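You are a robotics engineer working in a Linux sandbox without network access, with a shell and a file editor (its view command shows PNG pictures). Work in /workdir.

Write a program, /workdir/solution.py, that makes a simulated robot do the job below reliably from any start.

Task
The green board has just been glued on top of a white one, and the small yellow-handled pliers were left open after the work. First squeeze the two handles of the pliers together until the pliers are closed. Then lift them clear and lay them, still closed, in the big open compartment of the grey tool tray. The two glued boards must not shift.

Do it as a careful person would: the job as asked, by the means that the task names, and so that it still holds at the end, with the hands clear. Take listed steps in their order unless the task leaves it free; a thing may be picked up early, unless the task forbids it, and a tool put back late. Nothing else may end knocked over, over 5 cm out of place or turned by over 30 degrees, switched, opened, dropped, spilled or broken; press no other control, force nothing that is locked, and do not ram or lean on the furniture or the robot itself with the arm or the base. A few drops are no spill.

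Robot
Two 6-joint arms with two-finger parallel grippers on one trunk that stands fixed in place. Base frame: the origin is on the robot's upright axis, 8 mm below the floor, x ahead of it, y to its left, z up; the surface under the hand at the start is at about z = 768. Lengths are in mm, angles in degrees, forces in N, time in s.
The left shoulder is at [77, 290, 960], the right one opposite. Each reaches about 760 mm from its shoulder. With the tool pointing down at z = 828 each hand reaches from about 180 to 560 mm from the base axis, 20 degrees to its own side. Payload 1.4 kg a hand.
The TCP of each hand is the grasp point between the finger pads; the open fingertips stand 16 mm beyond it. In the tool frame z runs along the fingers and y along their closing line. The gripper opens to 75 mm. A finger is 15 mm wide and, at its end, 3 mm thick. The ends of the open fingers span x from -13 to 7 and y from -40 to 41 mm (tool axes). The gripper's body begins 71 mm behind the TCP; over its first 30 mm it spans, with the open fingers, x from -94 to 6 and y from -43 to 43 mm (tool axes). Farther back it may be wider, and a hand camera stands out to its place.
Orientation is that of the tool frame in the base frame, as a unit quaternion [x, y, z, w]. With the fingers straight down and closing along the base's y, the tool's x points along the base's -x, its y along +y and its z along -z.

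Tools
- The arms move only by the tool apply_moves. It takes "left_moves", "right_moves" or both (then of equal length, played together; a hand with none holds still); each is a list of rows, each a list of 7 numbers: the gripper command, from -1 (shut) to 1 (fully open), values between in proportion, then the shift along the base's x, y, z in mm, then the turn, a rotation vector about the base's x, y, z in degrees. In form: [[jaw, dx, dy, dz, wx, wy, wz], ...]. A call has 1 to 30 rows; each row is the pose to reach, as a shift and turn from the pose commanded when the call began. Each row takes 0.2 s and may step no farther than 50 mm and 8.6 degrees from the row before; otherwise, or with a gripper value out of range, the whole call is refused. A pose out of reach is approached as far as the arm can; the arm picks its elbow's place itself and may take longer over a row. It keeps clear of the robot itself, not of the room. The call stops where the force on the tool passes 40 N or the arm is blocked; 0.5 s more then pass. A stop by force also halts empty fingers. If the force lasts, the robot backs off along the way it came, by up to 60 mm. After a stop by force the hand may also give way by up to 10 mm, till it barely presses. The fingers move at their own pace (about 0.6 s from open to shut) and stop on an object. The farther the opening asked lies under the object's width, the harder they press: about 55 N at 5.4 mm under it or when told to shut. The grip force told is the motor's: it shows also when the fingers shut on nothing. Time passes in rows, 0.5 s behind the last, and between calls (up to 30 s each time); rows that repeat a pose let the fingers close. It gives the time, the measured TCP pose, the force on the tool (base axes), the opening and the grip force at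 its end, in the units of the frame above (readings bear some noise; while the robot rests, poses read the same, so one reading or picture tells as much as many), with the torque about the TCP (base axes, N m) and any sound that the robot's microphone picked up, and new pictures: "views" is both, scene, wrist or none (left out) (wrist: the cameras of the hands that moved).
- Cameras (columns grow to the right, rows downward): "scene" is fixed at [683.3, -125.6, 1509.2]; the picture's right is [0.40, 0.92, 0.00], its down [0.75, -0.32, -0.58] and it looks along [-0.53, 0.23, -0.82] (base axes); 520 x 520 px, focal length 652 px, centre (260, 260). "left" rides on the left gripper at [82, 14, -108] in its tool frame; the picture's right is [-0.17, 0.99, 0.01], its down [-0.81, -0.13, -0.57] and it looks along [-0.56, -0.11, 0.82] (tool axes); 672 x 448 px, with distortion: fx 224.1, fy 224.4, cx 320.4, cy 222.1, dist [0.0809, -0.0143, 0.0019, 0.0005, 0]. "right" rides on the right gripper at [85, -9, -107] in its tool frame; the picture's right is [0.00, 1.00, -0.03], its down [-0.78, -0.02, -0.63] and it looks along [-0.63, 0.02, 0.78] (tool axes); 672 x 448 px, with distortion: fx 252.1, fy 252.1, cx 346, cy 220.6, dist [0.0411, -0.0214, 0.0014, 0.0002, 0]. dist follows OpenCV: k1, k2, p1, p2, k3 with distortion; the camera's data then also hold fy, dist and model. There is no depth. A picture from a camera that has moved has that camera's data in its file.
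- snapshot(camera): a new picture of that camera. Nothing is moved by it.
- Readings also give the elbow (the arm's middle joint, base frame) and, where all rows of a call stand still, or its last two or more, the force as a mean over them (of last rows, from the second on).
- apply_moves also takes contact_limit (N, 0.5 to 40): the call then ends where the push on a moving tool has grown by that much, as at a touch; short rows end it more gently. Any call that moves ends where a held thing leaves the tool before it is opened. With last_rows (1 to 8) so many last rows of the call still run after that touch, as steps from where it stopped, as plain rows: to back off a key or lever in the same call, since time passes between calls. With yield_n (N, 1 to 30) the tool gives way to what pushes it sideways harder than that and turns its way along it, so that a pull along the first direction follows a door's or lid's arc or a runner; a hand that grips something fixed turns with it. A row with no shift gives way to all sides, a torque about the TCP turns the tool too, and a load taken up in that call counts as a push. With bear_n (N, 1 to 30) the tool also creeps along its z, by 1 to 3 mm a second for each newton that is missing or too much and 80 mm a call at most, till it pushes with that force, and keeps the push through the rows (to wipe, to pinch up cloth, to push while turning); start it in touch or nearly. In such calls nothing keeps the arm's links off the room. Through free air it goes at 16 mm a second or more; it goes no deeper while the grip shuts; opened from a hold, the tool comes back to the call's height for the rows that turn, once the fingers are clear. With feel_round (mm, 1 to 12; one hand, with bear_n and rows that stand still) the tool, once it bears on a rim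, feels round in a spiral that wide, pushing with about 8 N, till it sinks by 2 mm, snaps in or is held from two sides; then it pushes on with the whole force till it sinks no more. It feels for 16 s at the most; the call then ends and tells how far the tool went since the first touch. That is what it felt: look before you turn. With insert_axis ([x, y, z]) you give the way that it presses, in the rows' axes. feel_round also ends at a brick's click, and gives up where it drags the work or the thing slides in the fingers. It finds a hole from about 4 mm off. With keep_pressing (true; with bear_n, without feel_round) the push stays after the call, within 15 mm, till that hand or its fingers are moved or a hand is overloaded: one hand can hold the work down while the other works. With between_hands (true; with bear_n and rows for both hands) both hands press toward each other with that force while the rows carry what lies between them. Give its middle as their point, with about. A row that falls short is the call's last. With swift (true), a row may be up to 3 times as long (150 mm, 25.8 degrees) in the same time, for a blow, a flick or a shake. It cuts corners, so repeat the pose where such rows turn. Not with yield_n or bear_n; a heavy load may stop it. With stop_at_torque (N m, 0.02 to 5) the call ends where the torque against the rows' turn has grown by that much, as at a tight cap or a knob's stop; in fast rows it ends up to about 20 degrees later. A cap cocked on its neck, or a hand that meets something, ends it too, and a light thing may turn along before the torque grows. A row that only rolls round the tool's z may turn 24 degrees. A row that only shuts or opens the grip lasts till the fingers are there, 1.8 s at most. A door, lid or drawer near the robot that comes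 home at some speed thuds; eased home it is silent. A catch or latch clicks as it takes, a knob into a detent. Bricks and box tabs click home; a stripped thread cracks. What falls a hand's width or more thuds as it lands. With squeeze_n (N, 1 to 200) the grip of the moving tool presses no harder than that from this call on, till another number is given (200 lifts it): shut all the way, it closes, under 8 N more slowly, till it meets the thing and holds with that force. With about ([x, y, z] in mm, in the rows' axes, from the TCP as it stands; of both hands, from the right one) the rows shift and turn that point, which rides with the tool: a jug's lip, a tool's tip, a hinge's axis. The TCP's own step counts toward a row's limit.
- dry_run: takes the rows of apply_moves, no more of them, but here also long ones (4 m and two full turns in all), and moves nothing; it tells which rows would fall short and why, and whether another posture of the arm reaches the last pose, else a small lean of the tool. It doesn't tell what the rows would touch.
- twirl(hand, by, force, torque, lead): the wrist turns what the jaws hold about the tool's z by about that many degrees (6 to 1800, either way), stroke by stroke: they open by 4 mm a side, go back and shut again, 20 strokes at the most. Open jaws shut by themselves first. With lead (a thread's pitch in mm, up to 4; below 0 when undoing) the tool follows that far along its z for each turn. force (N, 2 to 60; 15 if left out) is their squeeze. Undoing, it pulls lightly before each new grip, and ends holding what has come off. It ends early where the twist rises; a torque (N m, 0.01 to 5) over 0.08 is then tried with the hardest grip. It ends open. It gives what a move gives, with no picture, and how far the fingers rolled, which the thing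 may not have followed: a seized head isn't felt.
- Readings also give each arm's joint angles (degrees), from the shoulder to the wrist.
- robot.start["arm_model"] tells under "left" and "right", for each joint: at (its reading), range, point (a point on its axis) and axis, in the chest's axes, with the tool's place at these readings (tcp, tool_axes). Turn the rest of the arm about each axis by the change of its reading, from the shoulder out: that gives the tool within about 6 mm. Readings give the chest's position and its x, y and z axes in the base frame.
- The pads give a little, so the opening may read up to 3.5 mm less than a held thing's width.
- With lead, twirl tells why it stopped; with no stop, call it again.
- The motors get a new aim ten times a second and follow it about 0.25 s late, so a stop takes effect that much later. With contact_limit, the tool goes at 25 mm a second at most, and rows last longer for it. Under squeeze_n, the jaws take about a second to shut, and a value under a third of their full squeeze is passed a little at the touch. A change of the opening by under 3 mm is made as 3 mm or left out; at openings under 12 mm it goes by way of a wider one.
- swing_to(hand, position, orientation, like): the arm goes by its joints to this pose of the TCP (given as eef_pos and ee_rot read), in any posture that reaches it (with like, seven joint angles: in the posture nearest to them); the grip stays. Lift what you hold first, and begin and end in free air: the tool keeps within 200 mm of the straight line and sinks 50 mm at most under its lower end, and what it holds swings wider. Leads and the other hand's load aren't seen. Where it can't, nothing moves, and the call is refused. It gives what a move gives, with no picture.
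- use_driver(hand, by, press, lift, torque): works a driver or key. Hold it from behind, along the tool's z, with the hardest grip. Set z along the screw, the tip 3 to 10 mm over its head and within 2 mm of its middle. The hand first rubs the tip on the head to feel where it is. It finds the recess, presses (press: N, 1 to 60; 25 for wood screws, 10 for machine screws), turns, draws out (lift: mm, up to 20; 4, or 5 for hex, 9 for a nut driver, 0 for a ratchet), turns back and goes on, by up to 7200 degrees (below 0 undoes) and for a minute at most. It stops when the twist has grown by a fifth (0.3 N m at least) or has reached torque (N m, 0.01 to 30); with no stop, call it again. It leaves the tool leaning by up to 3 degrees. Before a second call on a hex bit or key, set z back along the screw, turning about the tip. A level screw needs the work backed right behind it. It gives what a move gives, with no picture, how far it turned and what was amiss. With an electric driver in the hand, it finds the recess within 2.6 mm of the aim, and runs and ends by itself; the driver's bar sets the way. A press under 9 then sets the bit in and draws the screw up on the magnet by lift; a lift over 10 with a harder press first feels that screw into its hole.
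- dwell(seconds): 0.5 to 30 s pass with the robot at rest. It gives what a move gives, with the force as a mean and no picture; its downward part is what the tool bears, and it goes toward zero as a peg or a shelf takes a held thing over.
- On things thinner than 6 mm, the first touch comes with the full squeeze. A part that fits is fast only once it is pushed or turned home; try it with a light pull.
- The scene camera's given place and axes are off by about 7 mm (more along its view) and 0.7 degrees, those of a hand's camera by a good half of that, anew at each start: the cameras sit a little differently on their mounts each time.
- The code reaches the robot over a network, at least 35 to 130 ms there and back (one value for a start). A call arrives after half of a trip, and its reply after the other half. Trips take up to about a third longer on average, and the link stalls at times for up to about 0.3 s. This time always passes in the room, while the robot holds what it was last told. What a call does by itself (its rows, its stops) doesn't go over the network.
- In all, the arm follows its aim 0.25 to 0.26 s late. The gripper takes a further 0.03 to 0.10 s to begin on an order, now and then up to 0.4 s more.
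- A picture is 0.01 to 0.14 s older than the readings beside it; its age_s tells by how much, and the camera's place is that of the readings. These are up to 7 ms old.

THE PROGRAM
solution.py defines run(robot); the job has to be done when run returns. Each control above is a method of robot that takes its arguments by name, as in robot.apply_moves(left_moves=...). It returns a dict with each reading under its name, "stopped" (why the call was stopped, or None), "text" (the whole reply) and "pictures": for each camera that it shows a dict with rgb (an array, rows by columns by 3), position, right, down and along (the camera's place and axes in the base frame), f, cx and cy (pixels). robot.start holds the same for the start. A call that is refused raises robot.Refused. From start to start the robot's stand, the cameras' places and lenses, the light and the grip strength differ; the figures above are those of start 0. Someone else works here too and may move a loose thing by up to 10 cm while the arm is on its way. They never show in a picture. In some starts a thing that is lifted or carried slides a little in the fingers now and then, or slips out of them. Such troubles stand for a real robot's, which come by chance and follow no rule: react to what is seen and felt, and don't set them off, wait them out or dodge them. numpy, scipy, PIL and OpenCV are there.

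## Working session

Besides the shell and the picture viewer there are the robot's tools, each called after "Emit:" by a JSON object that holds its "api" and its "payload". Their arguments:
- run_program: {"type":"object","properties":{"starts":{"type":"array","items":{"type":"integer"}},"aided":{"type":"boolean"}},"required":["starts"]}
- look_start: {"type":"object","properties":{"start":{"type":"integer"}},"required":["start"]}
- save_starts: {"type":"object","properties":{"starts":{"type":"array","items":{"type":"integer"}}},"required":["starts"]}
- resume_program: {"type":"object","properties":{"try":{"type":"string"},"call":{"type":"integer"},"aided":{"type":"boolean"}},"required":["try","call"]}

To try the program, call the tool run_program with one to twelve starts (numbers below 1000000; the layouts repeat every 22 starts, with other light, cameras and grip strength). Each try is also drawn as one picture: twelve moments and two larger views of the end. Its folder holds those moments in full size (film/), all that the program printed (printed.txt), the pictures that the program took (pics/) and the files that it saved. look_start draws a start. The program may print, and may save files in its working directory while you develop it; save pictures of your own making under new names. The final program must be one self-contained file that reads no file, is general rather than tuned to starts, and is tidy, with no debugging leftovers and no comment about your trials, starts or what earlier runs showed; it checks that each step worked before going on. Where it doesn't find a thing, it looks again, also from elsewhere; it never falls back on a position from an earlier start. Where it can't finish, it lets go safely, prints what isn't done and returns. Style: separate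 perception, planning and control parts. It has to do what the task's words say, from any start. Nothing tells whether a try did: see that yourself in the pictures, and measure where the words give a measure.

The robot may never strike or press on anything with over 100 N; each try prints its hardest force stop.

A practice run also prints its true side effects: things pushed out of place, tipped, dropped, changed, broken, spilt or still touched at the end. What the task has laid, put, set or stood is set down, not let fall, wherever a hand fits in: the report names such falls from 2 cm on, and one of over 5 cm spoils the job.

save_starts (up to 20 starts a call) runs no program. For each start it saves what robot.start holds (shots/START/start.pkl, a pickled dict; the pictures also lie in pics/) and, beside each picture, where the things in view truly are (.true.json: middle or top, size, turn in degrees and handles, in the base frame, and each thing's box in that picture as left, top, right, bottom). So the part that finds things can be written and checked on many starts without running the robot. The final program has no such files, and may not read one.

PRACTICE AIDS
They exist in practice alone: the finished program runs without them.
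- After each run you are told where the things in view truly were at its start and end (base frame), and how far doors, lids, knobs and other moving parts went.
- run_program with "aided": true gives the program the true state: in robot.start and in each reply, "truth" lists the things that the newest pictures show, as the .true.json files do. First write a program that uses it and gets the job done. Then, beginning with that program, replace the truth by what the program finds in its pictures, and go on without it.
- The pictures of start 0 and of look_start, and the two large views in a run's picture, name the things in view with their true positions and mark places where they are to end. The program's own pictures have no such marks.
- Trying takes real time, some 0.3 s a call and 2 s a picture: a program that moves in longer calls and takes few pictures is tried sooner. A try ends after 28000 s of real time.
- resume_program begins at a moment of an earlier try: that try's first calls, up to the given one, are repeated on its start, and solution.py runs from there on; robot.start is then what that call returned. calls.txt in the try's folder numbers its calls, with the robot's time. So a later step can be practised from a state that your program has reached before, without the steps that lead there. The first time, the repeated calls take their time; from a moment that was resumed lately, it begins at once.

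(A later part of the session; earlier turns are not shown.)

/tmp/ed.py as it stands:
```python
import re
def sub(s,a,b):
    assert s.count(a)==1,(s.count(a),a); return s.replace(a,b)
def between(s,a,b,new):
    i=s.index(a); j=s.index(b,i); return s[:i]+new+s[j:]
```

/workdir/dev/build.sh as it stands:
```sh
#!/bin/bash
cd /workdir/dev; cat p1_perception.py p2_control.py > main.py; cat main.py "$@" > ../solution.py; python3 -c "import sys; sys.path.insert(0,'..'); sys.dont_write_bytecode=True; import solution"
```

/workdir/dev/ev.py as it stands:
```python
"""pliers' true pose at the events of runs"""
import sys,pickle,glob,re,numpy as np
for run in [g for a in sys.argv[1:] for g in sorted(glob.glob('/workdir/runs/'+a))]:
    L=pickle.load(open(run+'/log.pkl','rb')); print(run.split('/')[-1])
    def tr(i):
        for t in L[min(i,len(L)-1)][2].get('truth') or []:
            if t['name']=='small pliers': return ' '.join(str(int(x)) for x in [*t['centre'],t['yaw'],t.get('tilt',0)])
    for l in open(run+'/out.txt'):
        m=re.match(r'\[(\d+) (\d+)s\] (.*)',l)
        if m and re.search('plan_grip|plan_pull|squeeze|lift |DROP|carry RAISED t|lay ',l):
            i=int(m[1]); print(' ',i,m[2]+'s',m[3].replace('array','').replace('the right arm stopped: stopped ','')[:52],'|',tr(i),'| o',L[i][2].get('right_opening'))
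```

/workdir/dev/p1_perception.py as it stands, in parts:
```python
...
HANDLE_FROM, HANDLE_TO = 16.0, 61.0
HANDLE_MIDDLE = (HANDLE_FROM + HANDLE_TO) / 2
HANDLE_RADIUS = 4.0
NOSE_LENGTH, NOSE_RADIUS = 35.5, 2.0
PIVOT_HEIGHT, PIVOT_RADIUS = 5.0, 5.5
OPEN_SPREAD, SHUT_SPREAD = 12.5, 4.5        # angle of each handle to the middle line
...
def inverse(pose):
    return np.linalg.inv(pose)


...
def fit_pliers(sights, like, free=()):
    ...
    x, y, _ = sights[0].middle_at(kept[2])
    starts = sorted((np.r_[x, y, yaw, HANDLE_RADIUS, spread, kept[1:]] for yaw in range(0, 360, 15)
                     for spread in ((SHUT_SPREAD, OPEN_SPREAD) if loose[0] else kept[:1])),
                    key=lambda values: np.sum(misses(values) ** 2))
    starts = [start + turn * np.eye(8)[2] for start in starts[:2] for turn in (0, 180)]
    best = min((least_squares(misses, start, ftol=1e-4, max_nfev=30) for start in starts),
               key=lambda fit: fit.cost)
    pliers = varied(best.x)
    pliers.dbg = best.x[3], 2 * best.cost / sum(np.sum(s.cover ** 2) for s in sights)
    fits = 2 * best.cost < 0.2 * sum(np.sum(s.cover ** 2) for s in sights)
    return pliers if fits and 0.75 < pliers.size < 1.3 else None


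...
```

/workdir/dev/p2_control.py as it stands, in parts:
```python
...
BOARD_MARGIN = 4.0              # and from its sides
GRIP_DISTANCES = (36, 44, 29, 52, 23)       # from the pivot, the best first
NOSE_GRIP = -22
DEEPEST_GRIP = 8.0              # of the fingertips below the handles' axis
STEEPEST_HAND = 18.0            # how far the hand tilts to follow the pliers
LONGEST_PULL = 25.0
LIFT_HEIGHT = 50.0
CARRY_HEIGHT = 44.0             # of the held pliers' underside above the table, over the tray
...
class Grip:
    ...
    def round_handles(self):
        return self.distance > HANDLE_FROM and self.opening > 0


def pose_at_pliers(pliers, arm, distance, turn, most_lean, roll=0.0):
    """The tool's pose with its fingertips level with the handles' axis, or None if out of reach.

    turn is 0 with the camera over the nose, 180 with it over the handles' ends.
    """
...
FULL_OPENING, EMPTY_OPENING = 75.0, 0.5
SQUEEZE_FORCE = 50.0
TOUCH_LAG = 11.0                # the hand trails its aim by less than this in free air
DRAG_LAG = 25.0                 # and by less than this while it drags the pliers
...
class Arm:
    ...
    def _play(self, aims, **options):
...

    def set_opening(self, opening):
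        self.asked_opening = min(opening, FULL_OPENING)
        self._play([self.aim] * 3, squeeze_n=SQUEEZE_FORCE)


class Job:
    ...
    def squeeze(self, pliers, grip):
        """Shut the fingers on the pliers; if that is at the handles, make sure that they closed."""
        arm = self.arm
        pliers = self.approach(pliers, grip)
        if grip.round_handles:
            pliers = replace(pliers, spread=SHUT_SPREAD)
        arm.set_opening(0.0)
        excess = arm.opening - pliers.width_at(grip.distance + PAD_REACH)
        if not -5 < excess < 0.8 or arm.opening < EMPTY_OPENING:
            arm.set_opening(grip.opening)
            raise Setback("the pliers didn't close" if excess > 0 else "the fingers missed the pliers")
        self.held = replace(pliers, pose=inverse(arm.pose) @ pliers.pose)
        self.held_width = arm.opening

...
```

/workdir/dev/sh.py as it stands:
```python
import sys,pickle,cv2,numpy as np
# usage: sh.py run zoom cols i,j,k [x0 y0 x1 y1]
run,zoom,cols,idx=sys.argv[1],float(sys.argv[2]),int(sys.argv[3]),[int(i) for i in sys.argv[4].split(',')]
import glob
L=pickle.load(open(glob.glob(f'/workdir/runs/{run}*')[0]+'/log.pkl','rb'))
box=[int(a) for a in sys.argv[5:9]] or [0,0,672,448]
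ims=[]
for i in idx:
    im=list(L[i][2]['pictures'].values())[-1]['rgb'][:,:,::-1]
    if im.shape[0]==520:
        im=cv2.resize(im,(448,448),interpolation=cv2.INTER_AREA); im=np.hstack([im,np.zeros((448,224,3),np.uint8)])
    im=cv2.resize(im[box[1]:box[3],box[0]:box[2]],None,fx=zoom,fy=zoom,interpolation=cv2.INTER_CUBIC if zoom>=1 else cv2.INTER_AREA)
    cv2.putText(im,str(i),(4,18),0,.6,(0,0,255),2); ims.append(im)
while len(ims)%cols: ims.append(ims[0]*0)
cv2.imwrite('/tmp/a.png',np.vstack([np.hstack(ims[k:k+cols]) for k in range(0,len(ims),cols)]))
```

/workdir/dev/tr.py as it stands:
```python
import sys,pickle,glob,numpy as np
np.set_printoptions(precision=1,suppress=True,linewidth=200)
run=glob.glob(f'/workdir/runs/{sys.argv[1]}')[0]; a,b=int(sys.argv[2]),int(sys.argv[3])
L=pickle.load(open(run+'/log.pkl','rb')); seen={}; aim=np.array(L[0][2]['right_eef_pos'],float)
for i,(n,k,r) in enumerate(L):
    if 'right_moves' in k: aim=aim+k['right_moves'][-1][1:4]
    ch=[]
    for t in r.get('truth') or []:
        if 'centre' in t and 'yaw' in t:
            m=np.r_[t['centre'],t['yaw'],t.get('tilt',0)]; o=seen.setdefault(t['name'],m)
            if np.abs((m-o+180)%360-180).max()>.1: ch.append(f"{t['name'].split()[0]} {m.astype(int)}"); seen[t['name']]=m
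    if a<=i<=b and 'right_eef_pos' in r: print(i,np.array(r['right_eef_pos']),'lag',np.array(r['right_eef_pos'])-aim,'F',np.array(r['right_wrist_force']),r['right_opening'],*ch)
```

```bash
cd /workdir/dev && python3 ev.py '027*'; for s in 20 28; do python3 tr.py 027_start$s 25 48 | cut -c1-130; done
```

```text
027_start20
  8 15s plan_grip (20, 41.9, ([19.4,  0. , -2.8]), -180, 0) | 387 -117 782 -178 0 | o 75.0
  30 48s squeeze ok | 385 -116 782 -170 0 | o 10.5
  33 53s lift ok | 381 -118 823 -170 1 | o 11.2
  48 83s lay ok | 303 109 762 176 0 | o 24.5
  55 94s plan_grip (20, 33.8, ([18.4, -0. , -4.6]), 180, 0) | 303 109 762 176 0 | o 74.8
027_start22
  8 15s plan_grip (20, 41.6, ([18.9,  0. , -2.7]), 180, 0) | 409 -96 796 -180 0 | o 75.0
  24 41s squeeze ok | 406 -96 796 -173 1 | o 10.1
  27 46s lift ok | 403 -98 835 -173 1 | o 10.9
  45 78s lay ok | 338 135 776 -113 0 | o 24.9
  52 88s plan_grip (20, 33.5, ([17.9,  0. , -4.5]), 0, 0) | 338 135 776 -113 0 | o 75.0
027_start24
  8 15s plan_grip (20, 43.0, ([20., -0., -3.]), 180, 0) | 354 -228 780 174 0 | o 75.0
  25 43s squeeze ok | 352 -226 780 -178 0 | o 10.8
  28 48s lift ok | 348 -228 824 -178 1 | o 11.4
  47 85s lay ok | 302 -3 760 173 0 | o 25.5
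  54 95s plan_grip (20, 34.5, ([19.6,  0. , -4.9]), 180, 0) | 302 -3 760 173 0 | o 74.7
027_start25
  8 15s plan_grip (20, 42.7, ([19.8,  0. , -2.9]), 180, 0) | 417 -161 792 175 0 | o 75.0
  27 45s squeeze ok | 415 -161 793 -178 4 | o 11.1
  30 49s lift ok | 414 -162 835 -177 3 | o 12.0
  52 84s lay ok | 360 73 772 168 0 | o 25.8
  59 95s plan_grip (20, 34.4, ([19.5,  0. , -4.9]), -180, 0) | 360 73 772 168 0 | o 74.7
027_start28
  8 15s plan_grip (20, 44.4, ([21.2, -0. , -3.3]), 180, 0) | 425 -133 798 -175 0 | o 74.9
  29 47s squeeze ok | 422 -132 798 -167 0 | o 11.9
  32 52s lift ok | 419 -133 838 -167 1 | o 12.6
  48 82s lay ok | 329 97 777 -100 0 | o 26.2
  55 93s plan_grip (20, 35.5, ([21.1,  0. , -5.3]), -180, 0) | 329 97 777 -100 0 | o 74.9
027_start39
  8 15s plan_grip (20, 42.3, ([19.5,  0. , -2.9]), 180, 0) | 380 -118 788 -178 0 | o 75.0
  26 43s squeeze ok | 378 -118 788 -172 1 | o 10.7
  29 48s lift ok | 376 -119 831 -172 1 | o 11.3
  48 80s lay ok | 298 113 768 176 0 | o 25.0
  55 90s plan_grip (20, 34.1, ([18.9, -0. , -4.7]), -180, 0) | 298 113 768 176 0 | o 74.8
25 [ 385.  -110.5  797.8] lag [1.9 1.6 5.7] F [0.4 0.5 1.9] 43.2
26 [ 385.  -110.5  797.8] lag [1.9 1.6 6.1] F [-0.1 -0.7  1.1] 43.2
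27 [ 385.1 -110.5  797.3] lag [2.  1.6 6. ] F [-3.6 -1.4  1.7] 43.2
28 [ 384.4 -110.7  797.5] lag [1.3 1.4 1.7] F [-2.3 -1.7  0.5] 43.2
29 [ 384.4 -110.7  797.5] lag [1.3 1.4 1.7] F [-1.9 -0.5  0.8] 43.2
30 [ 382.4 -111.9  795.8] lag [-0.7  0.2  0. ] F [-0.4 -0.1  0.4] 10.5 small [ 385 -116  782 -170    0]
31 [ 382.5 -112.1  795.7] lag [-0.6  0.  -0.1] F [-0.4 -0.3  0.7] 11.2
32 [ 379.3 -114.7  838. ] lag [-3.2 -2.6 -7.7] F [ 0.1  0.2 -3.6] 11.2 small [ 381 -118  823 -170    1]
33 [ 379.4 -114.7  837.9] lag [-3.1 -2.6 -7.8] F [ 0.   0.2 -2.5] 11.2
34 [302.6 112.4 818.9] lag [ 1.4 -0.9  2.3] F [ -6.1 -12.4  -0.6] 10.5 small [309 108 800 176   3]
35 [302.7 112.6 819.1] lag [ 1.5 -0.7  2.5] F [-3.9 -7.5 -0.2] 10.5
36 [300.3 114.7 820.6] lag [ 2.3 -0.7  1.5] F [ -6.  -10.8  -0.7] 10.5 small [307 110 801 176   3]
37 [298.2 115.7 804.4] lag [ 2.5 -0.3  2.9] F [1.1 2.1 1.6] 10.5 small [304 110 785 176   3]
38 [297.  115.3 790.6] lag [ 1.4 -0.4  3.5] F [ -6.1 -11.3  -0.2] 10.5 small [303 110 771 176   3]
39 [297.1 115.3 790.5] lag [ 1.5 -0.4  3.4] F [-3.1 -6.2  0.1] 10.5
40 [298. 116. 790.] lag [2.4 0.3 5.9] F [-0.2 -2.3  0.2] 10.5 small [304 111 770 176   3]
41 [297.7 116.  786.9] lag [2.7 0.8 5.8] F [ 0.5 -0.3  1. ] 10.5 small [304 110 767 176   3]
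42 [296.6 115.  782.6] lag [2.  0.3 4.5] F [-3.3 -6.8  2. ] 10.5 small [303 109 763 176   3]
43 [296.7 115.4 780.7] lag [2.1 0.7 5.6] F [ 1.1 -0.5  1.4] 10.5 small [303 109 762 176   0]
44 [296.6 115.5 780.6] lag [2.  0.8 8.5] F [2.  2.3 1.8] 10.5
45 [296.5 115.3 779.7] lag [ 1.9  0.6 10.6] F [2.6 3.4 3.1] 10.5
46 [296.4 115.4 779.2] lag [ 1.8  0.7 13.1] F [2.7 3.3 3.7] 10.5 blue [ 367  111  765 -178    0]
47 [295.8 114.3 780. ] lag [ 1.2 -0.4  2.3] F [ -5.  -11.1   1.2] 10.5
48 [297.2 113.8 780.1] lag [ 2.6 -0.9  2.4] F [-1.9 -2.9 -0.3] 24.5
25 [ 423.1 -136.6  814.5] lag [2.5 1.3 6.3] F [0.8 0.2 1.7] 44.1
26 [ 423.4 -136.4  813.6] lag [2.8 1.5 5.8] F [ 0.5 -0.3  1.4] 44.1
27 [ 422.3 -136.9  813.9] lag [1.7 1.  1.8] F [-1.2 -0.6  0.5] 44.1
28 [ 422.3 -136.9  813.8] lag [1.7 1.  1.7] F [-0.9 -0.8  1. ] 44.1
29 [ 422.4 -136.8  813.8] lag [1.8 1.1 1.7] F [0.7 0.9 1.2] 11.9 small [ 422 -132  798 -167    0]
30 [ 422.4 -136.9  813.8] lag [1.8 1.  1.7] F [ 1.6 -0.4 -0.1] 12.6
31 [ 419.9 -138.9  854.5] lag [-2.5 -2.  -9.3] F [-4.7 -1.6 -3.5] 12.6 small [ 419 -133  838 -167    1]
32 [ 419.4 -138.6  854.7] lag [-3.  -1.7 -9.1] F [ 0.6  0.  -2.9] 12.6
33 [327.8  89.1 837.1] lag [-0.2 -0.9  2.6] F [-1.9 -6.1 -0.8] 12.2 small [ 320  106  818 -101    4]
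34 [328.1  89.2 837.3] lag [ 0.1 -0.8  2.8] F [-3.1 -6.8 -0.9] 12.2 small [ 320  106  819 -101    4]
35 [334.4  78.1 828.7] lag [-1.8 -0.2 -5.6] F [ 5.3  8.8 -0.2] 12.2 small [ 325   95  809 -101    2]
36 [335.4  79.1 820.6] lag [-2.7  0.6 -3.1] F [ 1.3  3.3 -0.3] 12.2 small [ 326   97  802 -100    3]
37 [337.1  79.2 810.3] lag [-1.8  1.5  2.1] F [0.7 1.8 0.3] 12.2 small [ 328   97  792 -100    4]
38 [337.1  79.2 810.4] lag [-1.8  1.5  2.2] F [0.2 2.5 0.6] 12.2
39 [337.8  78.4 807.5] lag [-1.1  0.7  2.3] F [ 0.3  1.7 -0.1] 12.2 small [ 329   96  790 -100    4]
40 [337.4  78.8 806.4] lag [-1.   0.5  4.2] F [-0.9 -0.6 -0.1] 12.2 small [ 329   96  788 -100    4]
41 [338.6  80.4 805.4] lag [0.2 2.1 6.2] F [-1.5  0.3  0.4] 12.2 small [ 330   98  787 -100    4]
42 [338.2  79.5 800.5] lag [0.8 2.  4.3] F [0.8 1.5 0.8] 12.2 small [ 329   97  783 -100    4]
43 [337.2  78.8 797.6] lag [0.6 1.6 4.4] F [-3.2 -5.2  0.5] 12.2 small [ 329   96  780 -100    4]
44 [337.4  79.2 795.8] lag [0.8 2.  5.6] F [0.5 2.  1.5] 12.2 small [ 329   97  778 -100    4]
45 [337.3  79.3 795.5] lag [0.7 2.1 8.3] F [-1.   0.2  2.2] 12.2
46 [337.5  79.2 795.3] lag [ 0.9  2.  11.1] F [1.  1.2 3.2] 12.2
47 [337.5  79.  795.6] lag [0.9 1.8 1.8] F [-0.7 -1.5  0.7] 12.2
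48 [337.4  78.8 795.7] lag [0.8 1.6 1.9] F [-0.8 -0.2 -0.4] 26.2 small [ 329   97  777 -100    0]
```

```bash
cd /workdir/dev && for s in 20 22 24 25 28 39; do echo == $s; sed -n '/squeeze ok/,/lay ok/p' ../runs/027_start$s/out.txt | grep -e fit_pl -e check_held | cut -c1-125; done; python3 sh.py 027_start20 1 2 29,33,35,39
```

```text
== 20
[33 53s] fit_pliers 1 [ 381.  -132.   827.6] yaw 64.8 slope -4.3 size 0.971 spread 4.5 r3.3 c0.05
[33 53s] check_held opening 11.2 force 7.0 held [17.2 -0.8 12.6] yaw 179.6 slope -0.3 size 0.971 spread 4.5 
[35 64s] fit_pliers 1 [335.9 163.1 827.2] yaw -102.9 slope -37.2 size 0.971 spread 4.5 r4.2 c0.05
[35 64s] check_held opening 10.5 force 2.3 held [17.2 -0.8 12.6] yaw 179.6 slope -0.3 size 0.971 spread 4.5 
[39 73s] fit_pliers 1 [330.3 165.7 797.2] yaw -103.0 slope -35.6 size 0.971 spread 4.5 r4.2 c0.04
[39 73s] check_held opening 10.5 force 2.3 held [17.2 -0.8 12.6] yaw 179.6 slope -0.3 size 0.971 spread 4.5 
== 22
[27 46s] fit_pliers 1 [ 394.  -107.   833.9] yaw 64.1 slope -4.1 size 0.944 spread 4.5 r3.1 c0.06
[27 46s] check_held opening 10.9 force 6.2 held [17.4 -0.4 14.2] yaw -179.9 slope -0.3 size 0.944 spread 4.5 
[29 56s] fit_pliers 1 [336.2 113.5 813.8] yaw 122.3 slope -0.9 size 0.944 spread 4.5 r4.2 c0.02
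[29 56s] check_held opening 10.9 force 6.4 held [17.4 -0.4 14.2] yaw -179.9 slope -0.3 size 0.944 spread 4.5 
[33 65s] fit_pliers 1 [337.5 121.8 780.6] yaw 123.4 slope 1.7 size 0.944 spread 4.5 r4.1 c0.03
[33 65s] check_held opening 10.9 force 6.1 held [17.4 -0.4 14.2] yaw -179.9 slope -0.3 size 0.944 spread 4.5 
== 24
[28 48s] fit_pliers 1 [ 332.1 -235.7  830.6] yaw 51.3 slope -4.2 size 1.030 spread 4.5 r3.7 c0.05
[28 48s] check_held opening 11.4 force 7.1 held [19.6  0.2 14.2] yaw -179.9 slope -0.1 size 1.030 spread 4.5 
[30 58s] fit_pliers 1 [306.3   0.4 805.6] yaw 43.3 slope -1.8 size 1.030 spread 4.5 r3.4 c0.04
[30 58s] check_held opening 11.4 force 7.2 held [19.6  0.2 14.2] yaw -179.9 slope -0.1 size 1.030 spread 4.5 
[32 64s] fit_pliers 1 [284.7  -4.4 799.8] yaw 42.9 slope -4.0 size 1.030 spread 4.5 r3.4 c0.04
[32 64s] check_held opening 11.4 force 7.2 held [19.6  0.2 14.2] yaw -179.9 slope -0.1 size 1.030 spread 4.5 
[36 73s] fit_pliers 1 [283.8  -5.5 780.8] yaw 42.4 slope -2.0 size 1.030 spread 4.5 r3.6 c0.04
[36 73s] check_held opening 11.4 force 7.1 held [19.6  0.2 14.2] yaw -179.9 slope -0.1 size 1.030 spread 4.5 
== 25
[30 49s] fit_pliers 1 [ 392.9 -169.9  817.4] yaw 57.4 slope -2.5 size 0.995 spread 4.5 r3.3 c0.07
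[30 49s] check_held opening 12.0 force 6.9 held [18.1  1.5 12.6] yaw -179.7 slope -0.1 size 0.995 spread 4.5 
[32 60s] fit_pliers 1 [331.8  65.9 797.3] yaw 53.5 slope -1.0 size 0.995 spread 4.5 r3.4 c0.05
[32 60s] check_held opening 12.0 force 7.4 held [18.1  1.5 12.6] yaw -179.7 slope -0.1 size 0.995 spread 4.5 
[36 69s] fit_pliers 1 [337.   68.  774.3] yaw 43.0 slope -1.0 size 0.995 spread 4.5 r3.3 c0.05
[36 69s] check_held opening 12.0 force 7.2 held [18.1  1.5 12.6] yaw -179.7 slope -0.1 size 0.995 spread 4.5 
== 28
[32 52s] fit_pliers 1 [ 404.8 -160.9  836.2] yaw 66.9 slope -2.1 size 1.082 spread 4.5 r3.5 c0.03
[32 52s] check_held opening 12.6 force 6.9 held [20.6 -0.8 13.7] yaw 179.4 slope 0.0 size 1.082 spread 4.5 
[34 62s] fit_pliers 1 [340.5  67.9 820.3] yaw 132.7 slope -4.9 size 1.082 spread 4.5 r3.8 c0.02
[34 62s] check_held opening 12.2 force 5.4 held [20.6 -0.8 13.7] yaw 179.4 slope 0.0 size 1.082 spread 4.5 
[38 71s] fit_pliers 1 [348.3  57.9 792.1] yaw 132.7 slope -2.0 size 1.082 spread 4.5 r3.7 c0.02
[38 71s] check_held opening 12.2 force 4.2 held [20.6 -0.8 13.7] yaw 179.4 slope 0.0 size 1.082 spread 4.5 
== 39
[29 48s] fit_pliers 1 [ 363.9 -120.1  829.9] yaw 60.7 slope -2.3 size 0.991 spread 4.5 r3.4 c0.03
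[29 48s] check_held opening 11.3 force 6.7 held [18.9  0.4 14. ] yaw -180.0 slope -0.2 size 0.991 spread 4.5 
[31 58s] fit_pliers 1 [295.8 117.3 804.7] yaw 46.8 slope -1.8 size 0.991 spread 4.5 r3.7 c0.03
[31 58s] check_held opening 11.1 force 5.0 held [18.9  0.4 14. ] yaw -180.0 slope -0.2 size 0.991 spread 4.5 
[35 67s] fit_pliers 1 [276.4 119.5 782.1] yaw 47.0 slope -1.6 size 0.991 spread 4.5 r3.4 c0.03
[35 67s] check_held opening 11.1 force 5.1 held [18.9  0.4 14. ] yaw -180.0 slope -0.2 size 0.991 spread 4.5 
```

View /tmp/a.png

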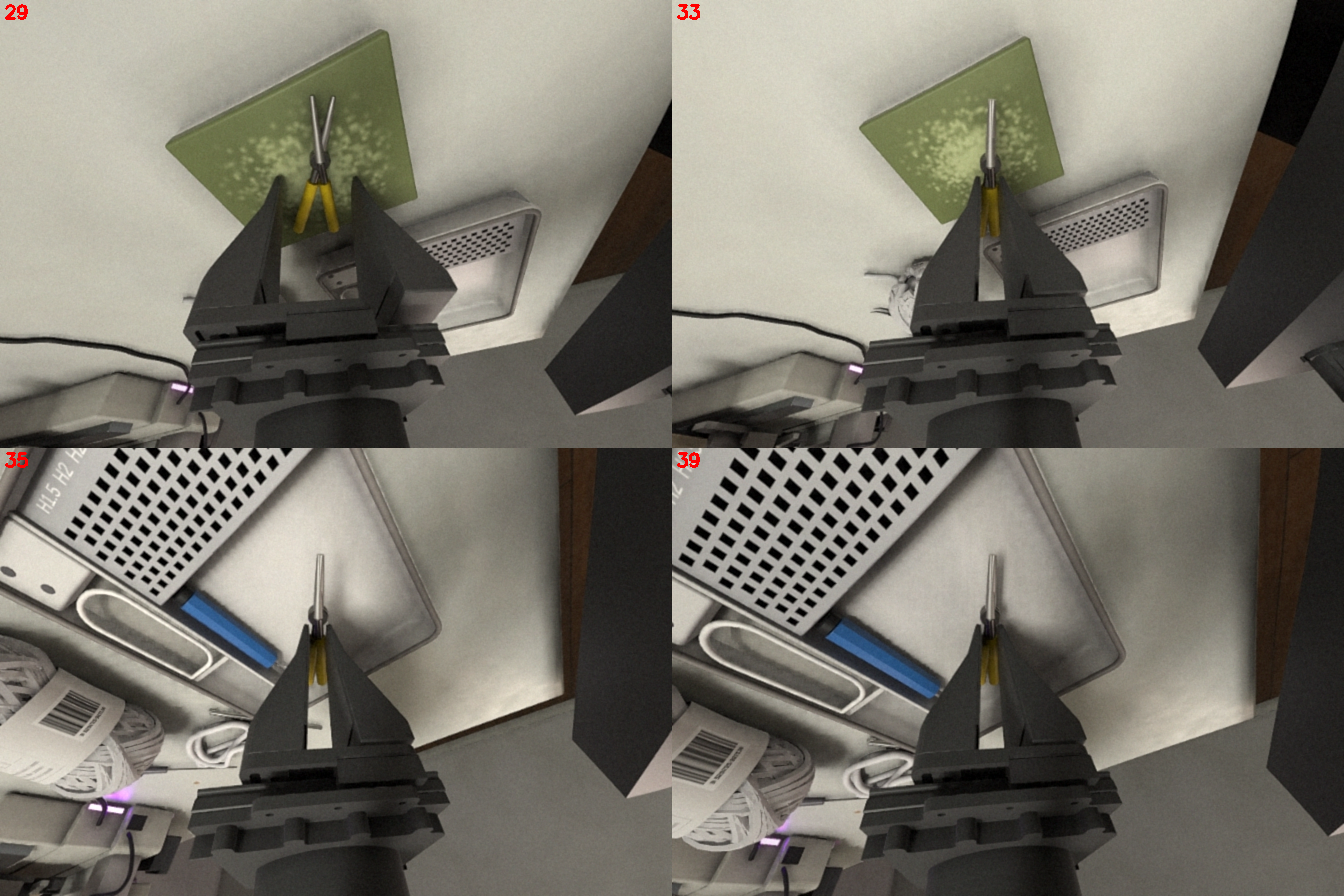

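```bash
cd /workdir/dev && python3 - <<'EOF'
import sys; sys.path.insert(0,'/tmp')
from ed import *
s=open('p2_control.py').read()
s=sub(s,'''GRIP_DISTANCES = (36, 44, 29, 52, 23)       # from the pivot, the best first
''','''GRIP_DISTANCES = (BALANCE_POINT, 27, 36, 44, 52)        # from the pivot, the best first
''')
s=sub(s,'''LONGEST_PULL = 25.0
''','''SQUEEZE_FORCE, HOLD_FORCE = 50.0, 5.0
LONGEST_PULL = 25.0
''')
s=sub(s,'''SQUEEZE_FORCE = 50.0
TOUCH''','''TOUCH''')
s=sub(s,'''        return self.distance > HANDLE_FROM and self.opening > 0
''','''        return self.distance > HANDLE_FROM and self.opening > 0

    @property
    def holding_force(self):
        """Enough to keep the pliers level; a harder grip tends to roll the round handles over."""
        return min(HOLD_FORCE + 1.2 * abs(self.distance - BALANCE_POINT), SQUEEZE_FORCE)
''')
s=sub(s,'''    def set_opening(self, opening):
        self.asked_opening = min(opening, FULL_OPENING)
        self._play([self.aim] * 3, squeeze_n=SQUEEZE_FORCE)
''','''    def set_opening(self, opening, force=SQUEEZE_FORCE):
        self.asked_opening = min(opening, FULL_OPENING)
        self._play([self.aim] * 3, squeeze_n=float(force))
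''')
s=sub(s,'''        self.held = replace(pliers, pose=inverse(arm.pose) @ pliers.pose)
        self.held_width''','''        arm.set_opening(0.0, grip.holding_force)
        self.held = replace(pliers, pose=inverse(arm.pose) @ pliers.pose)
        self.held_width''')
open('p2_control.py','w').write(s)
s=open('p1_perception.py').read()
s=sub(s,'''HANDLE_RADIUS = 4.0
''','''HANDLE_RADIUS = 4.0
BALANCE_POINT = 20.0            # held here, they hang level
''')
s=sub(s,'''    pliers.dbg = best.x[3], 2 * best.cost / sum(np.sum(s.cover ** 2) for s in sights)
''','')
open('p1_perception.py','w').write(s)
EOF
./build.sh p3_debug.py; cat summ.py
```

```text
import sys,pickle,glob,numpy as np,re
for run in sorted(glob.glob(f'/workdir/runs/{sys.argv[1]}')):
    out=open(run+'/out.txt').read().split('\n'); cl=[]; tips=None
    for l in out:
        m=re.search(r'tips above table (\S+)',l)
        if m: tips=m.group(1)
        if 'approach ok' in l: cl.append(tips)
    print(run.split('/')[-1],'grip tips',cl,'lower',[l.split(' lag')[0][-5:].strip()[0] for l in out if ' lower ' in l],[l[:90] for l in out if ('RAISED' in l and 'approach' not in l) or 'Error' in l],out[-2].split(']')[0])
```

Emit:
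{"api": "run_program", "payload": {"starts": [29,30,31,32,33,34,35,36], "aided": true}}

```text
start 29: the program ran to its end; ended at 93 s after 50 calls; force stops 0; side effects: none; picture: runs/028_start29/film.png
truly, at the start (base frame, mm): small pliers middle [375.0, -174.0, 791.0], turned 180.0 degrees; pliers handle middle [370.0, -163.0, 791.0], turned to -0.1 degrees (shut -16.0, open 3.0); grey tool tray top [306.0, 56.0, 765.0], turned 180.0 degrees; green printed cover middle [375.0, -174.0, 781.0], turned 180.0 degrees; white printed plaque middle [375.0, -174.0, 769.0], turned 180.0 degrees; grey tool tray middle [327.0, 25.0, 775.0], turned 180.0 degrees; blue screwdriver middle [360.0, 53.0, 773.0], turned 180.0 degrees; crochet hook middle [438.0, 141.0, 765.0], turned 180.0 degrees; white yarn skein middle [509.0, -8.0, 801.0], turned -11.0 degrees; white yarn length middle [523.0, 162.0, 769.0]; tweezer leg middle [577.0, 53.0, 767.0], turned to -0.0 degrees (shut 0.0, open 6.0); white printed bracket middle [635.0, -336.0, 784.0], turned 180.0 degrees; hex driver middle [599.0, 136.0, 768.0], turned 180.0 degrees
truly, at the end (base frame, mm): small pliers middle [298.0, 56.0, 771.0], turned 174.0 degrees; pliers handle middle [299.0, 64.0, 771.0], turned to -16.0 degrees (shut -16.0, open 3.0); grey tool tray top [306.0, 56.0, 765.0], turned 180.0 degrees; green printed cover middle [375.0, -174.0, 781.0], turned 180.0 degrees; white printed plaque middle [375.0, -174.0, 769.0], turned 180.0 degrees; blue screwdriver middle [360.0, 53.0, 773.0], turned 180.0 degrees; grey tool tray middle [327.0, 25.0, 775.0], turned 180.0 degrees; crochet hook middle [438.0, 141.0, 765.0], turned 180.0 degrees; white yarn skein middle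 [509.0, -8.0, 801.0], turned -11.0 degrees; white yarn length middle [523.0, 162.0, 769.0]; tweezer leg middle [577.0, 53.0, 767.0], turned to -0.0 degrees (shut 0.0, open 6.0); hex driver middle [599.0, 136.0, 768.0], turned 180.0 degrees
truly, parts that move: pliers handle turns from -16 (shut) to 3 (open) degrees: -0.1 at the start, -16 to -0.1 on the way, -16 at the end; tweezer leg turns from 0 (shut) to 6 (open) degrees: -0 at the start, -0 to -0 on the way, -0 at the end
Done: the pliers lie closed in the tray's big compartment.

start 30: the program ran to its end; ended at 91 s after 49 calls; force stops 0; side effects: none; picture: runs/028_start30/film.png
truly, at the start (base frame, mm): small pliers middle [377.0, -155.0, 798.0], turned -178.0 degrees; pliers handle middle [370.0, -144.0, 798.0], turned to -0.0 degrees (shut -16.0, open 3.0); grey tool tray top [299.0, 73.0, 772.0], turned -178.0 degrees; green printed cover middle [377.0, -155.0, 787.0], turned -178.0 degrees; white printed plaque middle [377.0, -155.0, 775.0], turned -178.0 degrees; grey tool tray middle [322.0, 42.0, 782.0], turned -178.0 degrees; blue screwdriver middle [354.0, 71.0, 780.0], turned -178.0 degrees; crochet hook middle [428.0, 162.0, 772.0], turned -178.0 degrees; white yarn skein middle [504.0, 15.0, 808.0], turned -9.0 degrees; white yarn length middle [518.0, 179.0, 776.0]; yarn end middle [548.0, -43.0, 775.0]; tweezer leg middle [571.0, 78.0, 773.0], turned to -0.0 degrees (shut 0.0, open 6.0); black tweezers middle [572.0, 84.0, 775.0], turned -178.0 degrees; white printed bracket middle [641.0, -308.0, 792.0], turned -178.0 degrees; hex driver middle [590.0, 162.0, 775.0], turned -178.0 degrees
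truly, at the end (base frame, mm): small pliers middle [297.0, 71.0, 778.0], turned 175.0 degrees; pliers handle middle [298.0, 80.0, 778.0], turned to -16.0 degrees (shut -16.0, open 3.0); grey tool tray top [299.0, 73.0, 772.0], turned -178.0 degrees; green printed cover middle [377.0, -155.0, 787.0], turned -178.0 degrees; white printed plaque middle [377.0, -155.0, 775.0], turned -178.0 degrees; blue screwdriver middle [354.0, 71.0, 780.0], turned -178.0 degrees; grey tool tray middle [322.0, 42.0, 782.0], turned -178.0 degrees; crochet hook middle [428.0, 162.0, 772.0], turned -178.0 degrees; white yarn skein middle [504.0, 15.0, 808.0], turned -9.0 degrees; white yarn length middle [518.0, 179.0, 776.0]; tweezer leg middle [571.0, 78.0, 773.0], turned to -0.0 degrees (shut 0.0, open 6.0); black tweezers middle [572.0, 84.0, 775.0], turned -178.0 degrees; yarn end middle [548.0, -43.0, 775.0]; hex driver middle [590.0, 162.0, 775.0], turned -178.0 degrees
truly, parts that move: pliers handle turns from -16 (shut) to 3 (open) degrees: -0 at the start, -16 to -0 on the way, -16 at the end; tweezer leg turns from 0 (shut) to 6 (open) degrees: -0 at the start, -0 to -0 on the way, -0 at the end
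Done: the pliers lie closed in the tray's big compartment.

start 31: the program ran to its end; ended at 135 s after 83 calls; force stops 0; side effects: none; picture: runs/028_start31/film.png
truly, at the start (base frame, mm): small pliers middle [347.0, -143.0, 789.0], turned -180.0 degrees; pliers handle middle [340.0, -132.0, 789.0], turned to -0.0 degrees (shut -16.0, open 3.0); grey tool tray top [274.0, 87.0, 763.0], turned -180.0 degrees; green printed cover middle [347.0, -143.0, 778.0], turned -180.0 degrees; white printed plaque middle [347.0, -143.0, 766.0], turned -180.0 degrees; grey tool tray middle [296.0, 56.0, 773.0], turned -180.0 degrees; blue screwdriver middle [331.0, 85.0, 771.0], turned -180.0 degrees; white yarn skein middle [478.0, 24.0, 799.0], turned -11.0 degrees; crochet hook middle [406.0, 172.0, 763.0], turned -180.0 degrees; yarn end middle [520.0, -35.0, 766.0]; white yarn length middle [485.0, 189.0, 767.0]; white printed bracket middle [607.0, -302.0, 784.0], turned -180.0 degrees; tweezer leg middle [560.0, 64.0, 764.0], turned to -0.0 degrees (shut 0.0, open 6.0); black tweezers middle [563.0, 68.0, 766.0], turned 163.0 degrees; hex driver middle [567.0, 169.0, 766.0], turned -180.0 degrees
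truly, at the end (base frame, mm): small pliers middle [265.0, 86.0, 769.0], turned 176.0 degrees; pliers handle middle [265.0, 95.0, 769.0], turned to -16.0 degrees (shut -16.0, open 3.0); grey tool tray top [274.0, 87.0, 763.0], turned -180.0 degrees; green printed cover middle [347.0, -143.0, 778.0], turned -180.0 degrees; white printed plaque middle [347.0, -143.0, 766.0], turned -180.0 degrees; blue screwdriver middle [331.0, 85.0, 771.0], turned -180.0 degrees; grey tool tray middle [296.0, 56.0, 773.0], turned -180.0 degrees; crochet hook middle [406.0, 172.0, 763.0], turned -180.0 degrees; white yarn skein middle [478.0, 24.0, 799.0], turned -11.0 degrees; white yarn length middle [485.0, 189.0, 767.0]; yarn end middle [520.0, -35.0, 766.0]; tweezer leg middle [560.0, 64.0, 764.0], turned to -0.0 degrees (shut 0.0, open 6.0); black tweezers middle [563.0, 68.0, 766.0], turned 163.0 degrees; hex driver middle [567.0, 169.0, 766.0], turned -180.0 degrees
truly, parts that move: pliers handle turns from -16 (shut) to 3 (open) degrees: -0 at the start, -16 to -0 on the way, -16 at the end; tweezer leg turns from 0 (shut) to 6 (open) degrees: -0 at the start, -0 to -0 on the way, -0 at the end
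Trying again: the arm stopped (stopped in row 1 (right hand): the held thing left the tool; the commanded pose is now the measured one).
Done: the pliers lie closed in the tray's big compartment.

start 32: the program ran to its end; ended at 147 s after 84 calls; force stops 0; side effects: none; picture: runs/028_start32/film.png
truly, at the start (base frame, mm): small pliers middle [332.0, -195.0, 789.0], turned 175.0 degrees; pliers handle middle [327.0, -184.0, 789.0], turned to -0.0 degrees (shut -16.0, open 3.0); grey tool tray top [287.0, 35.0, 763.0], turned 175.0 degrees; green printed cover middle [332.0, -195.0, 779.0], turned 175.0 degrees; white printed plaque middle [332.0, -195.0, 767.0], turned 175.0 degrees; grey tool tray middle [306.0, 1.0, 773.0], turned 175.0 degrees; blue screwdriver middle [336.0, 32.0, 772.0], turned 175.0 degrees; white yarn skein middle [478.0, -41.0, 799.0], turned -16.0 degrees; crochet hook middle [418.0, 114.0, 763.0], turned 175.0 degrees; white yarn length middle [502.0, 129.0, 767.0]; tweezer leg middle [551.0, 15.0, 765.0], turned to -0.0 degrees (shut 0.0, open 6.0); white printed bracket middle [578.0, -376.0, 783.0], turned 175.0 degrees; hex driver middle [579.0, 97.0, 767.0], turned 175.0 degrees
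truly, at the end (base frame, mm): small pliers middle [287.0, 32.0, 769.0], turned -118.0 degrees; pliers handle middle [279.0, 36.0, 769.0], turned to -16.0 degrees (shut -16.0, open 3.0); grey tool tray top [292.0, 35.0, 763.0], turned 174.0 degrees; green printed cover middle [332.0, -195.0, 779.0], turned 175.0 degrees; white printed plaque middle [332.0, -195.0, 767.0], turned 175.0 degrees; grey tool tray middle [310.0, 2.0, 773.0], turned 174.0 degrees; blue screwdriver middle [339.0, 31.0, 772.0], turned 174.0 degrees; crochet hook middle [418.0, 114.0, 763.0], turned 175.0 degrees; white yarn skein middle [478.0, -41.0, 799.0], turned -16.0 degrees; white yarn length middle [502.0, 129.0, 767.0]; tweezer leg middle [551.0, 15.0, 765.0], turned to -0.0 degrees (shut 0.0, open 6.0); black tweezers middle [553.0, 21.0, 767.0], turned 175.0 degrees; hex driver middle [579.0, 97.0, 767.0], turned 175.0 degrees
truly, parts that move: pliers handle turns from -16 (shut) to 3 (open) degrees: -0 at the start, -16 to -0 on the way, -16 at the end; tweezer leg turns from 0 (shut) to 6 (open) degrees: -0 at the start, -0 to -0 on the way, -0 at the end
Trying again: the arm stopped (stopped in row 19 (right hand): the held thing left the tool; the commanded pose is now the measured one).
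Done: the pliers lie closed in the tray's big compartment.

start 33: the program ran to its end; ended at 100 s after 54 calls; force stops 0; side effects: none; picture: runs/028_start33/film.png
truly, at the start (base frame, mm): small pliers middle [415.0, -150.0, 780.0], turned 174.0 degrees; pliers handle middle [410.0, -138.0, 781.0], turned to -0.1 degrees (shut -16.0, open 3.0); grey tool tray top [376.0, 84.0, 755.0], turned 175.0 degrees; green printed cover middle [415.0, -150.0, 770.0], turned 174.0 degrees; white printed plaque middle [415.0, -150.0, 758.0], turned 174.0 degrees; grey tool tray middle [394.0, 51.0, 765.0], turned 175.0 degrees; blue screwdriver middle [424.0, 78.0, 763.0], turned 174.0 degrees; crochet hook middle [509.0, 157.0, 755.0], turned 174.0 degrees; white yarn skein middle [564.0, 1.0, 791.0], turned -17.0 degrees; white yarn length middle [599.0, 170.0, 759.0]; tweezer leg middle [639.0, 55.0, 757.0], turned to -0.0 degrees (shut 0.0, open 6.0); hex driver middle [670.0, 136.0, 758.0], turned 174.0 degrees; white printed bracket middle [655.0, -337.0, 774.0], turned 174.0 degrees
truly, at the end (base frame, mm): small pliers middle [370.0, 93.0, 760.0], turned -120.0 degrees; pliers handle middle [362.0, 98.0, 761.0], turned to -16.0 degrees (shut -16.0, open 3.0); grey tool tray top [376.0, 84.0, 755.0], turned 175.0 degrees; green printed cover middle [415.0, -150.0, 770.0], turned 174.0 degrees; white printed plaque middle [415.0, -150.0, 758.0], turned 174.0 degrees; grey tool tray middle [394.0, 51.0, 765.0], turned 175.0 degrees; blue screwdriver middle [424.0, 78.0, 763.0], turned 174.0 degrees; crochet hook middle [509.0, 157.0, 755.0], turned 174.0 degrees; white yarn skein middle [564.0, 1.0, 791.0], turned -17.0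 degrees; white yarn length middle [599.0, 170.0, 759.0]; tweezer leg middle [639.0, 55.0, 757.0], turned to -0.0 degrees (shut 0.0, open 6.0); black tweezers middle [641.0, 61.0, 758.0], turned 173.0 degrees; hex driver middle [670.0, 136.0, 758.0], turned 174.0 degrees
truly, parts that move: pliers handle turns from -16 (shut) to 3 (open) degrees: -0.1 at the start, -16 to -0.1 on the way, -16 at the end; tweezer leg turns from 0 (shut) to 6 (open) degrees: -0 at the start, -0 to -0 on the way, -0 at the end
Done: the pliers lie closed in the tray's big compartment.

start 34: the program ran to its end; ended at 166 s after 111 calls; force stops 0; side effects: none; picture: runs/028_start34/film.png
truly, at the start (base frame, mm): small pliers middle [375.0, -205.0, 780.0], turned 177.0 degrees; pliers handle middle [369.0, -194.0, 780.0], turned to -0.0 degrees (shut -16.0, open 3.0); grey tool tray top [316.0, 28.0, 754.0], turned 177.0 degrees; green printed cover middle [375.0, -205.0, 770.0], turned 177.0 degrees; white printed plaque middle [375.0, -205.0, 758.0], turned 177.0 degrees; grey tool tray middle [335.0, -4.0, 764.0], turned 177.0 degrees; blue screwdriver middle [370.0, 22.0, 762.0], turned 177.0 degrees; crochet hook middle [450.0, 107.0, 754.0], turned 177.0 degrees; white yarn skein middle [515.0, -45.0, 790.0], turned -14.0 degrees; white yarn length middle [524.0, 126.0, 759.0]; yarn end middle [554.0, -107.0, 757.0]; tweezer leg middle [586.0, 13.0, 756.0], turned to -0.0 degrees (shut 0.0, open 6.0); black tweezers middle [588.0, 19.0, 758.0], turned 177.0 degrees; hex driver middle [612.0, 95.0, 757.0], turned 177.0 degrees; white printed bracket middle [626.0, -378.0, 773.0], turned 177.0 degrees
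truly, at the end (base frame, mm): small pliers middle [307.0, 24.0, 759.0], turned 172.0 degrees; pliers handle middle [308.0, 32.0, 760.0], turned to -16.0 degrees (shut -16.0, open 3.0); grey tool tray top [316.0, 28.0, 754.0], turned 177.0 degrees; green printed cover middle [374.0, -205.0, 770.0], turned 177.0 degrees; white printed plaque middle [375.0, -205.0, 758.0], turned 177.0 degrees; blue screwdriver middle [370.0, 23.0, 762.0], turned 177.0 degrees; grey tool tray middle [335.0, -4.0, 764.0], turned 177.0 degrees; crochet hook middle [450.0, 107.0, 754.0], turned 177.0 degrees; white yarn skein middle [515.0, -45.0, 790.0], turned -14.0 degrees; white yarn length middle [524.0, 126.0, 759.0]; tweezer leg middle [586.0, 13.0, 756.0], turned to -0.0 degrees (shut 0.0, open 6.0); black tweezers middle [588.0, 19.0, 758.0], turned 177.0 degrees; yarn end middle [554.0, -107.0, 757.0]; hex driver middle [612.0, 95.0, 757.0], turned 177.0 degrees
truly, parts that move: pliers handle turns from -16 (shut) to 3 (open) degrees: -0 at the start, -16 to -0 on the way, -16 at the end; tweezer leg turns from 0 (shut) to 6 (open) degrees: -0 at the start, -0 to -0 on the way, -0 at the end
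Trying again: the arm stopped (stopped in row 7 (right hand): the held thing left the tool; the commanded pose is now the measured one).
Done: the pliers lie closed in the tray's big compartment.

start 35: the program ran to its end; ended at 88 s after 49 calls; force stops 0; side effects: none; picture: runs/028_start35/film.png
truly, at the start (base frame, mm): small pliers middle [393.0, -171.0, 790.0], turned -178.0 degrees; pliers handle middle [386.0, -160.0, 790.0], turned to -0.0 degrees (shut -16.0, open 3.0); grey tool tray top [321.0, 46.0, 764.0], turned -168.0 degrees; green printed cover middle [393.0, -171.0, 780.0], turned -178.0 degrees; white printed plaque middle [393.0, -171.0, 768.0], turned -178.0 degrees; blue screwdriver middle [369.0, 55.0, 772.0], turned -178.0 degrees; grey tool tray middle [348.0, 21.0, 774.0], turned -168.0 degrees; crochet hook middle [443.0, 146.0, 764.0], turned -178.0 degrees; white yarn skein middle [519.0, 0.0, 800.0], turned -9.0 degrees; white yarn length middle [535.0, 167.0, 768.0]; tweezer leg middle [586.0, 64.0, 766.0], turned to -0.0 degrees (shut 0.0, open 6.0); black tweezers middle [587.0, 70.0, 768.0], turned -178.0 degrees; white printed bracket middle [658.0, -322.0, 785.0], turned -178.0 degrees; hex driver middle [604.0, 148.0, 767.0], turned -178.0 degrees
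truly, at the end (base frame, mm): small pliers middle [314.0, 51.0, 770.0], turned -173.0 degrees; pliers handle middle [313.0, 60.0, 770.0], turned to -16.0 degrees (shut -16.0, open 3.0); grey tool tray top [321.0, 46.0, 764.0], turned -168.0 degrees; green printed cover middle [393.0, -171.0, 780.0], turned -178.0 degrees; white printed plaque middle [393.0, -171.0, 768.0], turned -178.0 degrees; blue screwdriver middle [369.0, 55.0, 772.0], turned -178.0 degrees; grey tool tray middle [348.0, 21.0, 774.0], turned -168.0 degrees; crochet hook middle [443.0, 146.0, 764.0], turned -178.0 degrees; white yarn skein middle [519.0, 0.0, 800.0], turned -9.0 degrees; white yarn length middle [535.0, 167.0, 768.0]; tweezer leg middle [586.0, 64.0, 766.0], turned to -0.0 degrees (shut 0.0, open 6.0); black tweezers middle [587.0, 70.0, 768.0], turned -178.0 degrees; hex driver middle [604.0, 148.0, 767.0], turned -178.0 degrees
truly, parts that move: pliers handle turns from -16 (shut) to 3 (open) degrees: -0 at the start, -16 to -0 on the way, -16 at the end; tweezer leg turns from 0 (shut) to 6 (open) degrees: -0 at the start, -0 to -0 on the way, -0 at the end
Done: the pliers lie closed in the tray's big compartment.

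start 36: the program ran to its end; ended at 89 s after 50 calls; force stops 0; side effects: none; picture: runs/028_start36/film.png
truly, at the start (base frame, mm): small pliers middle [412.0, -75.0, 783.0], turned -174.0 degrees; pliers handle middle [405.0, -65.0, 784.0], turned to -0.1 degrees (shut -16.0, open 3.0); grey tool tray top [320.0, 143.0, 758.0], turned -175.0 degrees; green printed cover middle [412.0, -75.0, 773.0], turned -174.0 degrees; white printed plaque middle [412.0, -75.0, 761.0], turned -174.0 degrees; blue screwdriver middle [373.0, 149.0, 766.0], turned -174.0 degrees; grey tool tray middle [343.0, 114.0, 767.0], turned -175.0 degrees; crochet hook middle [441.0, 245.0, 758.0], turned -174.0 degrees; white yarn skein middle [527.0, 103.0, 794.0], turned -5.0 degrees; white yarn length middle [521.0, 275.0, 762.0]; tweezer leg middle [595.0, 165.0, 759.0], turned to -0.0 degrees (shut 0.0, open 6.0); hex driver middle [602.0, 257.0, 761.0], turned -174.0 degrees
truly, at the end (base frame, mm): small pliers middle [315.0, 137.0, 763.0], turned -101.0 degrees; pliers handle middle [307.0, 139.0, 763.0], turned to -16.0 degrees (shut -16.0, open 3.0); grey tool tray top [320.0, 143.0, 758.0], turned -175.0 degrees; green printed cover middle [412.0, -75.0, 773.0], turned -174.0 degrees; white printed plaque middle [412.0, -75.0, 761.0], turned -174.0 degrees; grey tool tray middle [344.0, 114.0, 767.0], turned -175.0 degrees; blue screwdriver middle [373.0, 149.0, 766.0], turned -174.0 degrees; crochet hook middle [441.0, 245.0, 758.0], turned -174.0 degrees; white yarn skein middle [527.0, 103.0, 794.0], turned -5.0 degrees; white yarn length middle [521.0, 275.0, 762.0]; tweezer leg middle [595.0, 165.0, 759.0], turned to -0.0 degrees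 (shut 0.0, open 6.0); hex driver middle [602.0, 257.0, 761.0], turned -174.0 degrees
truly, parts that move: pliers handle turns from -16 (shut) to 3 (open) degrees: -0.1 at the start, -16 to -0.1 on the way, -16 at the end; tweezer leg turns from 0 (shut) to 6 (open) degrees: -0 at the start, -0 to -0 on the way, -0 at the end
Done: the pliers lie closed in the tray's big compartment.
```

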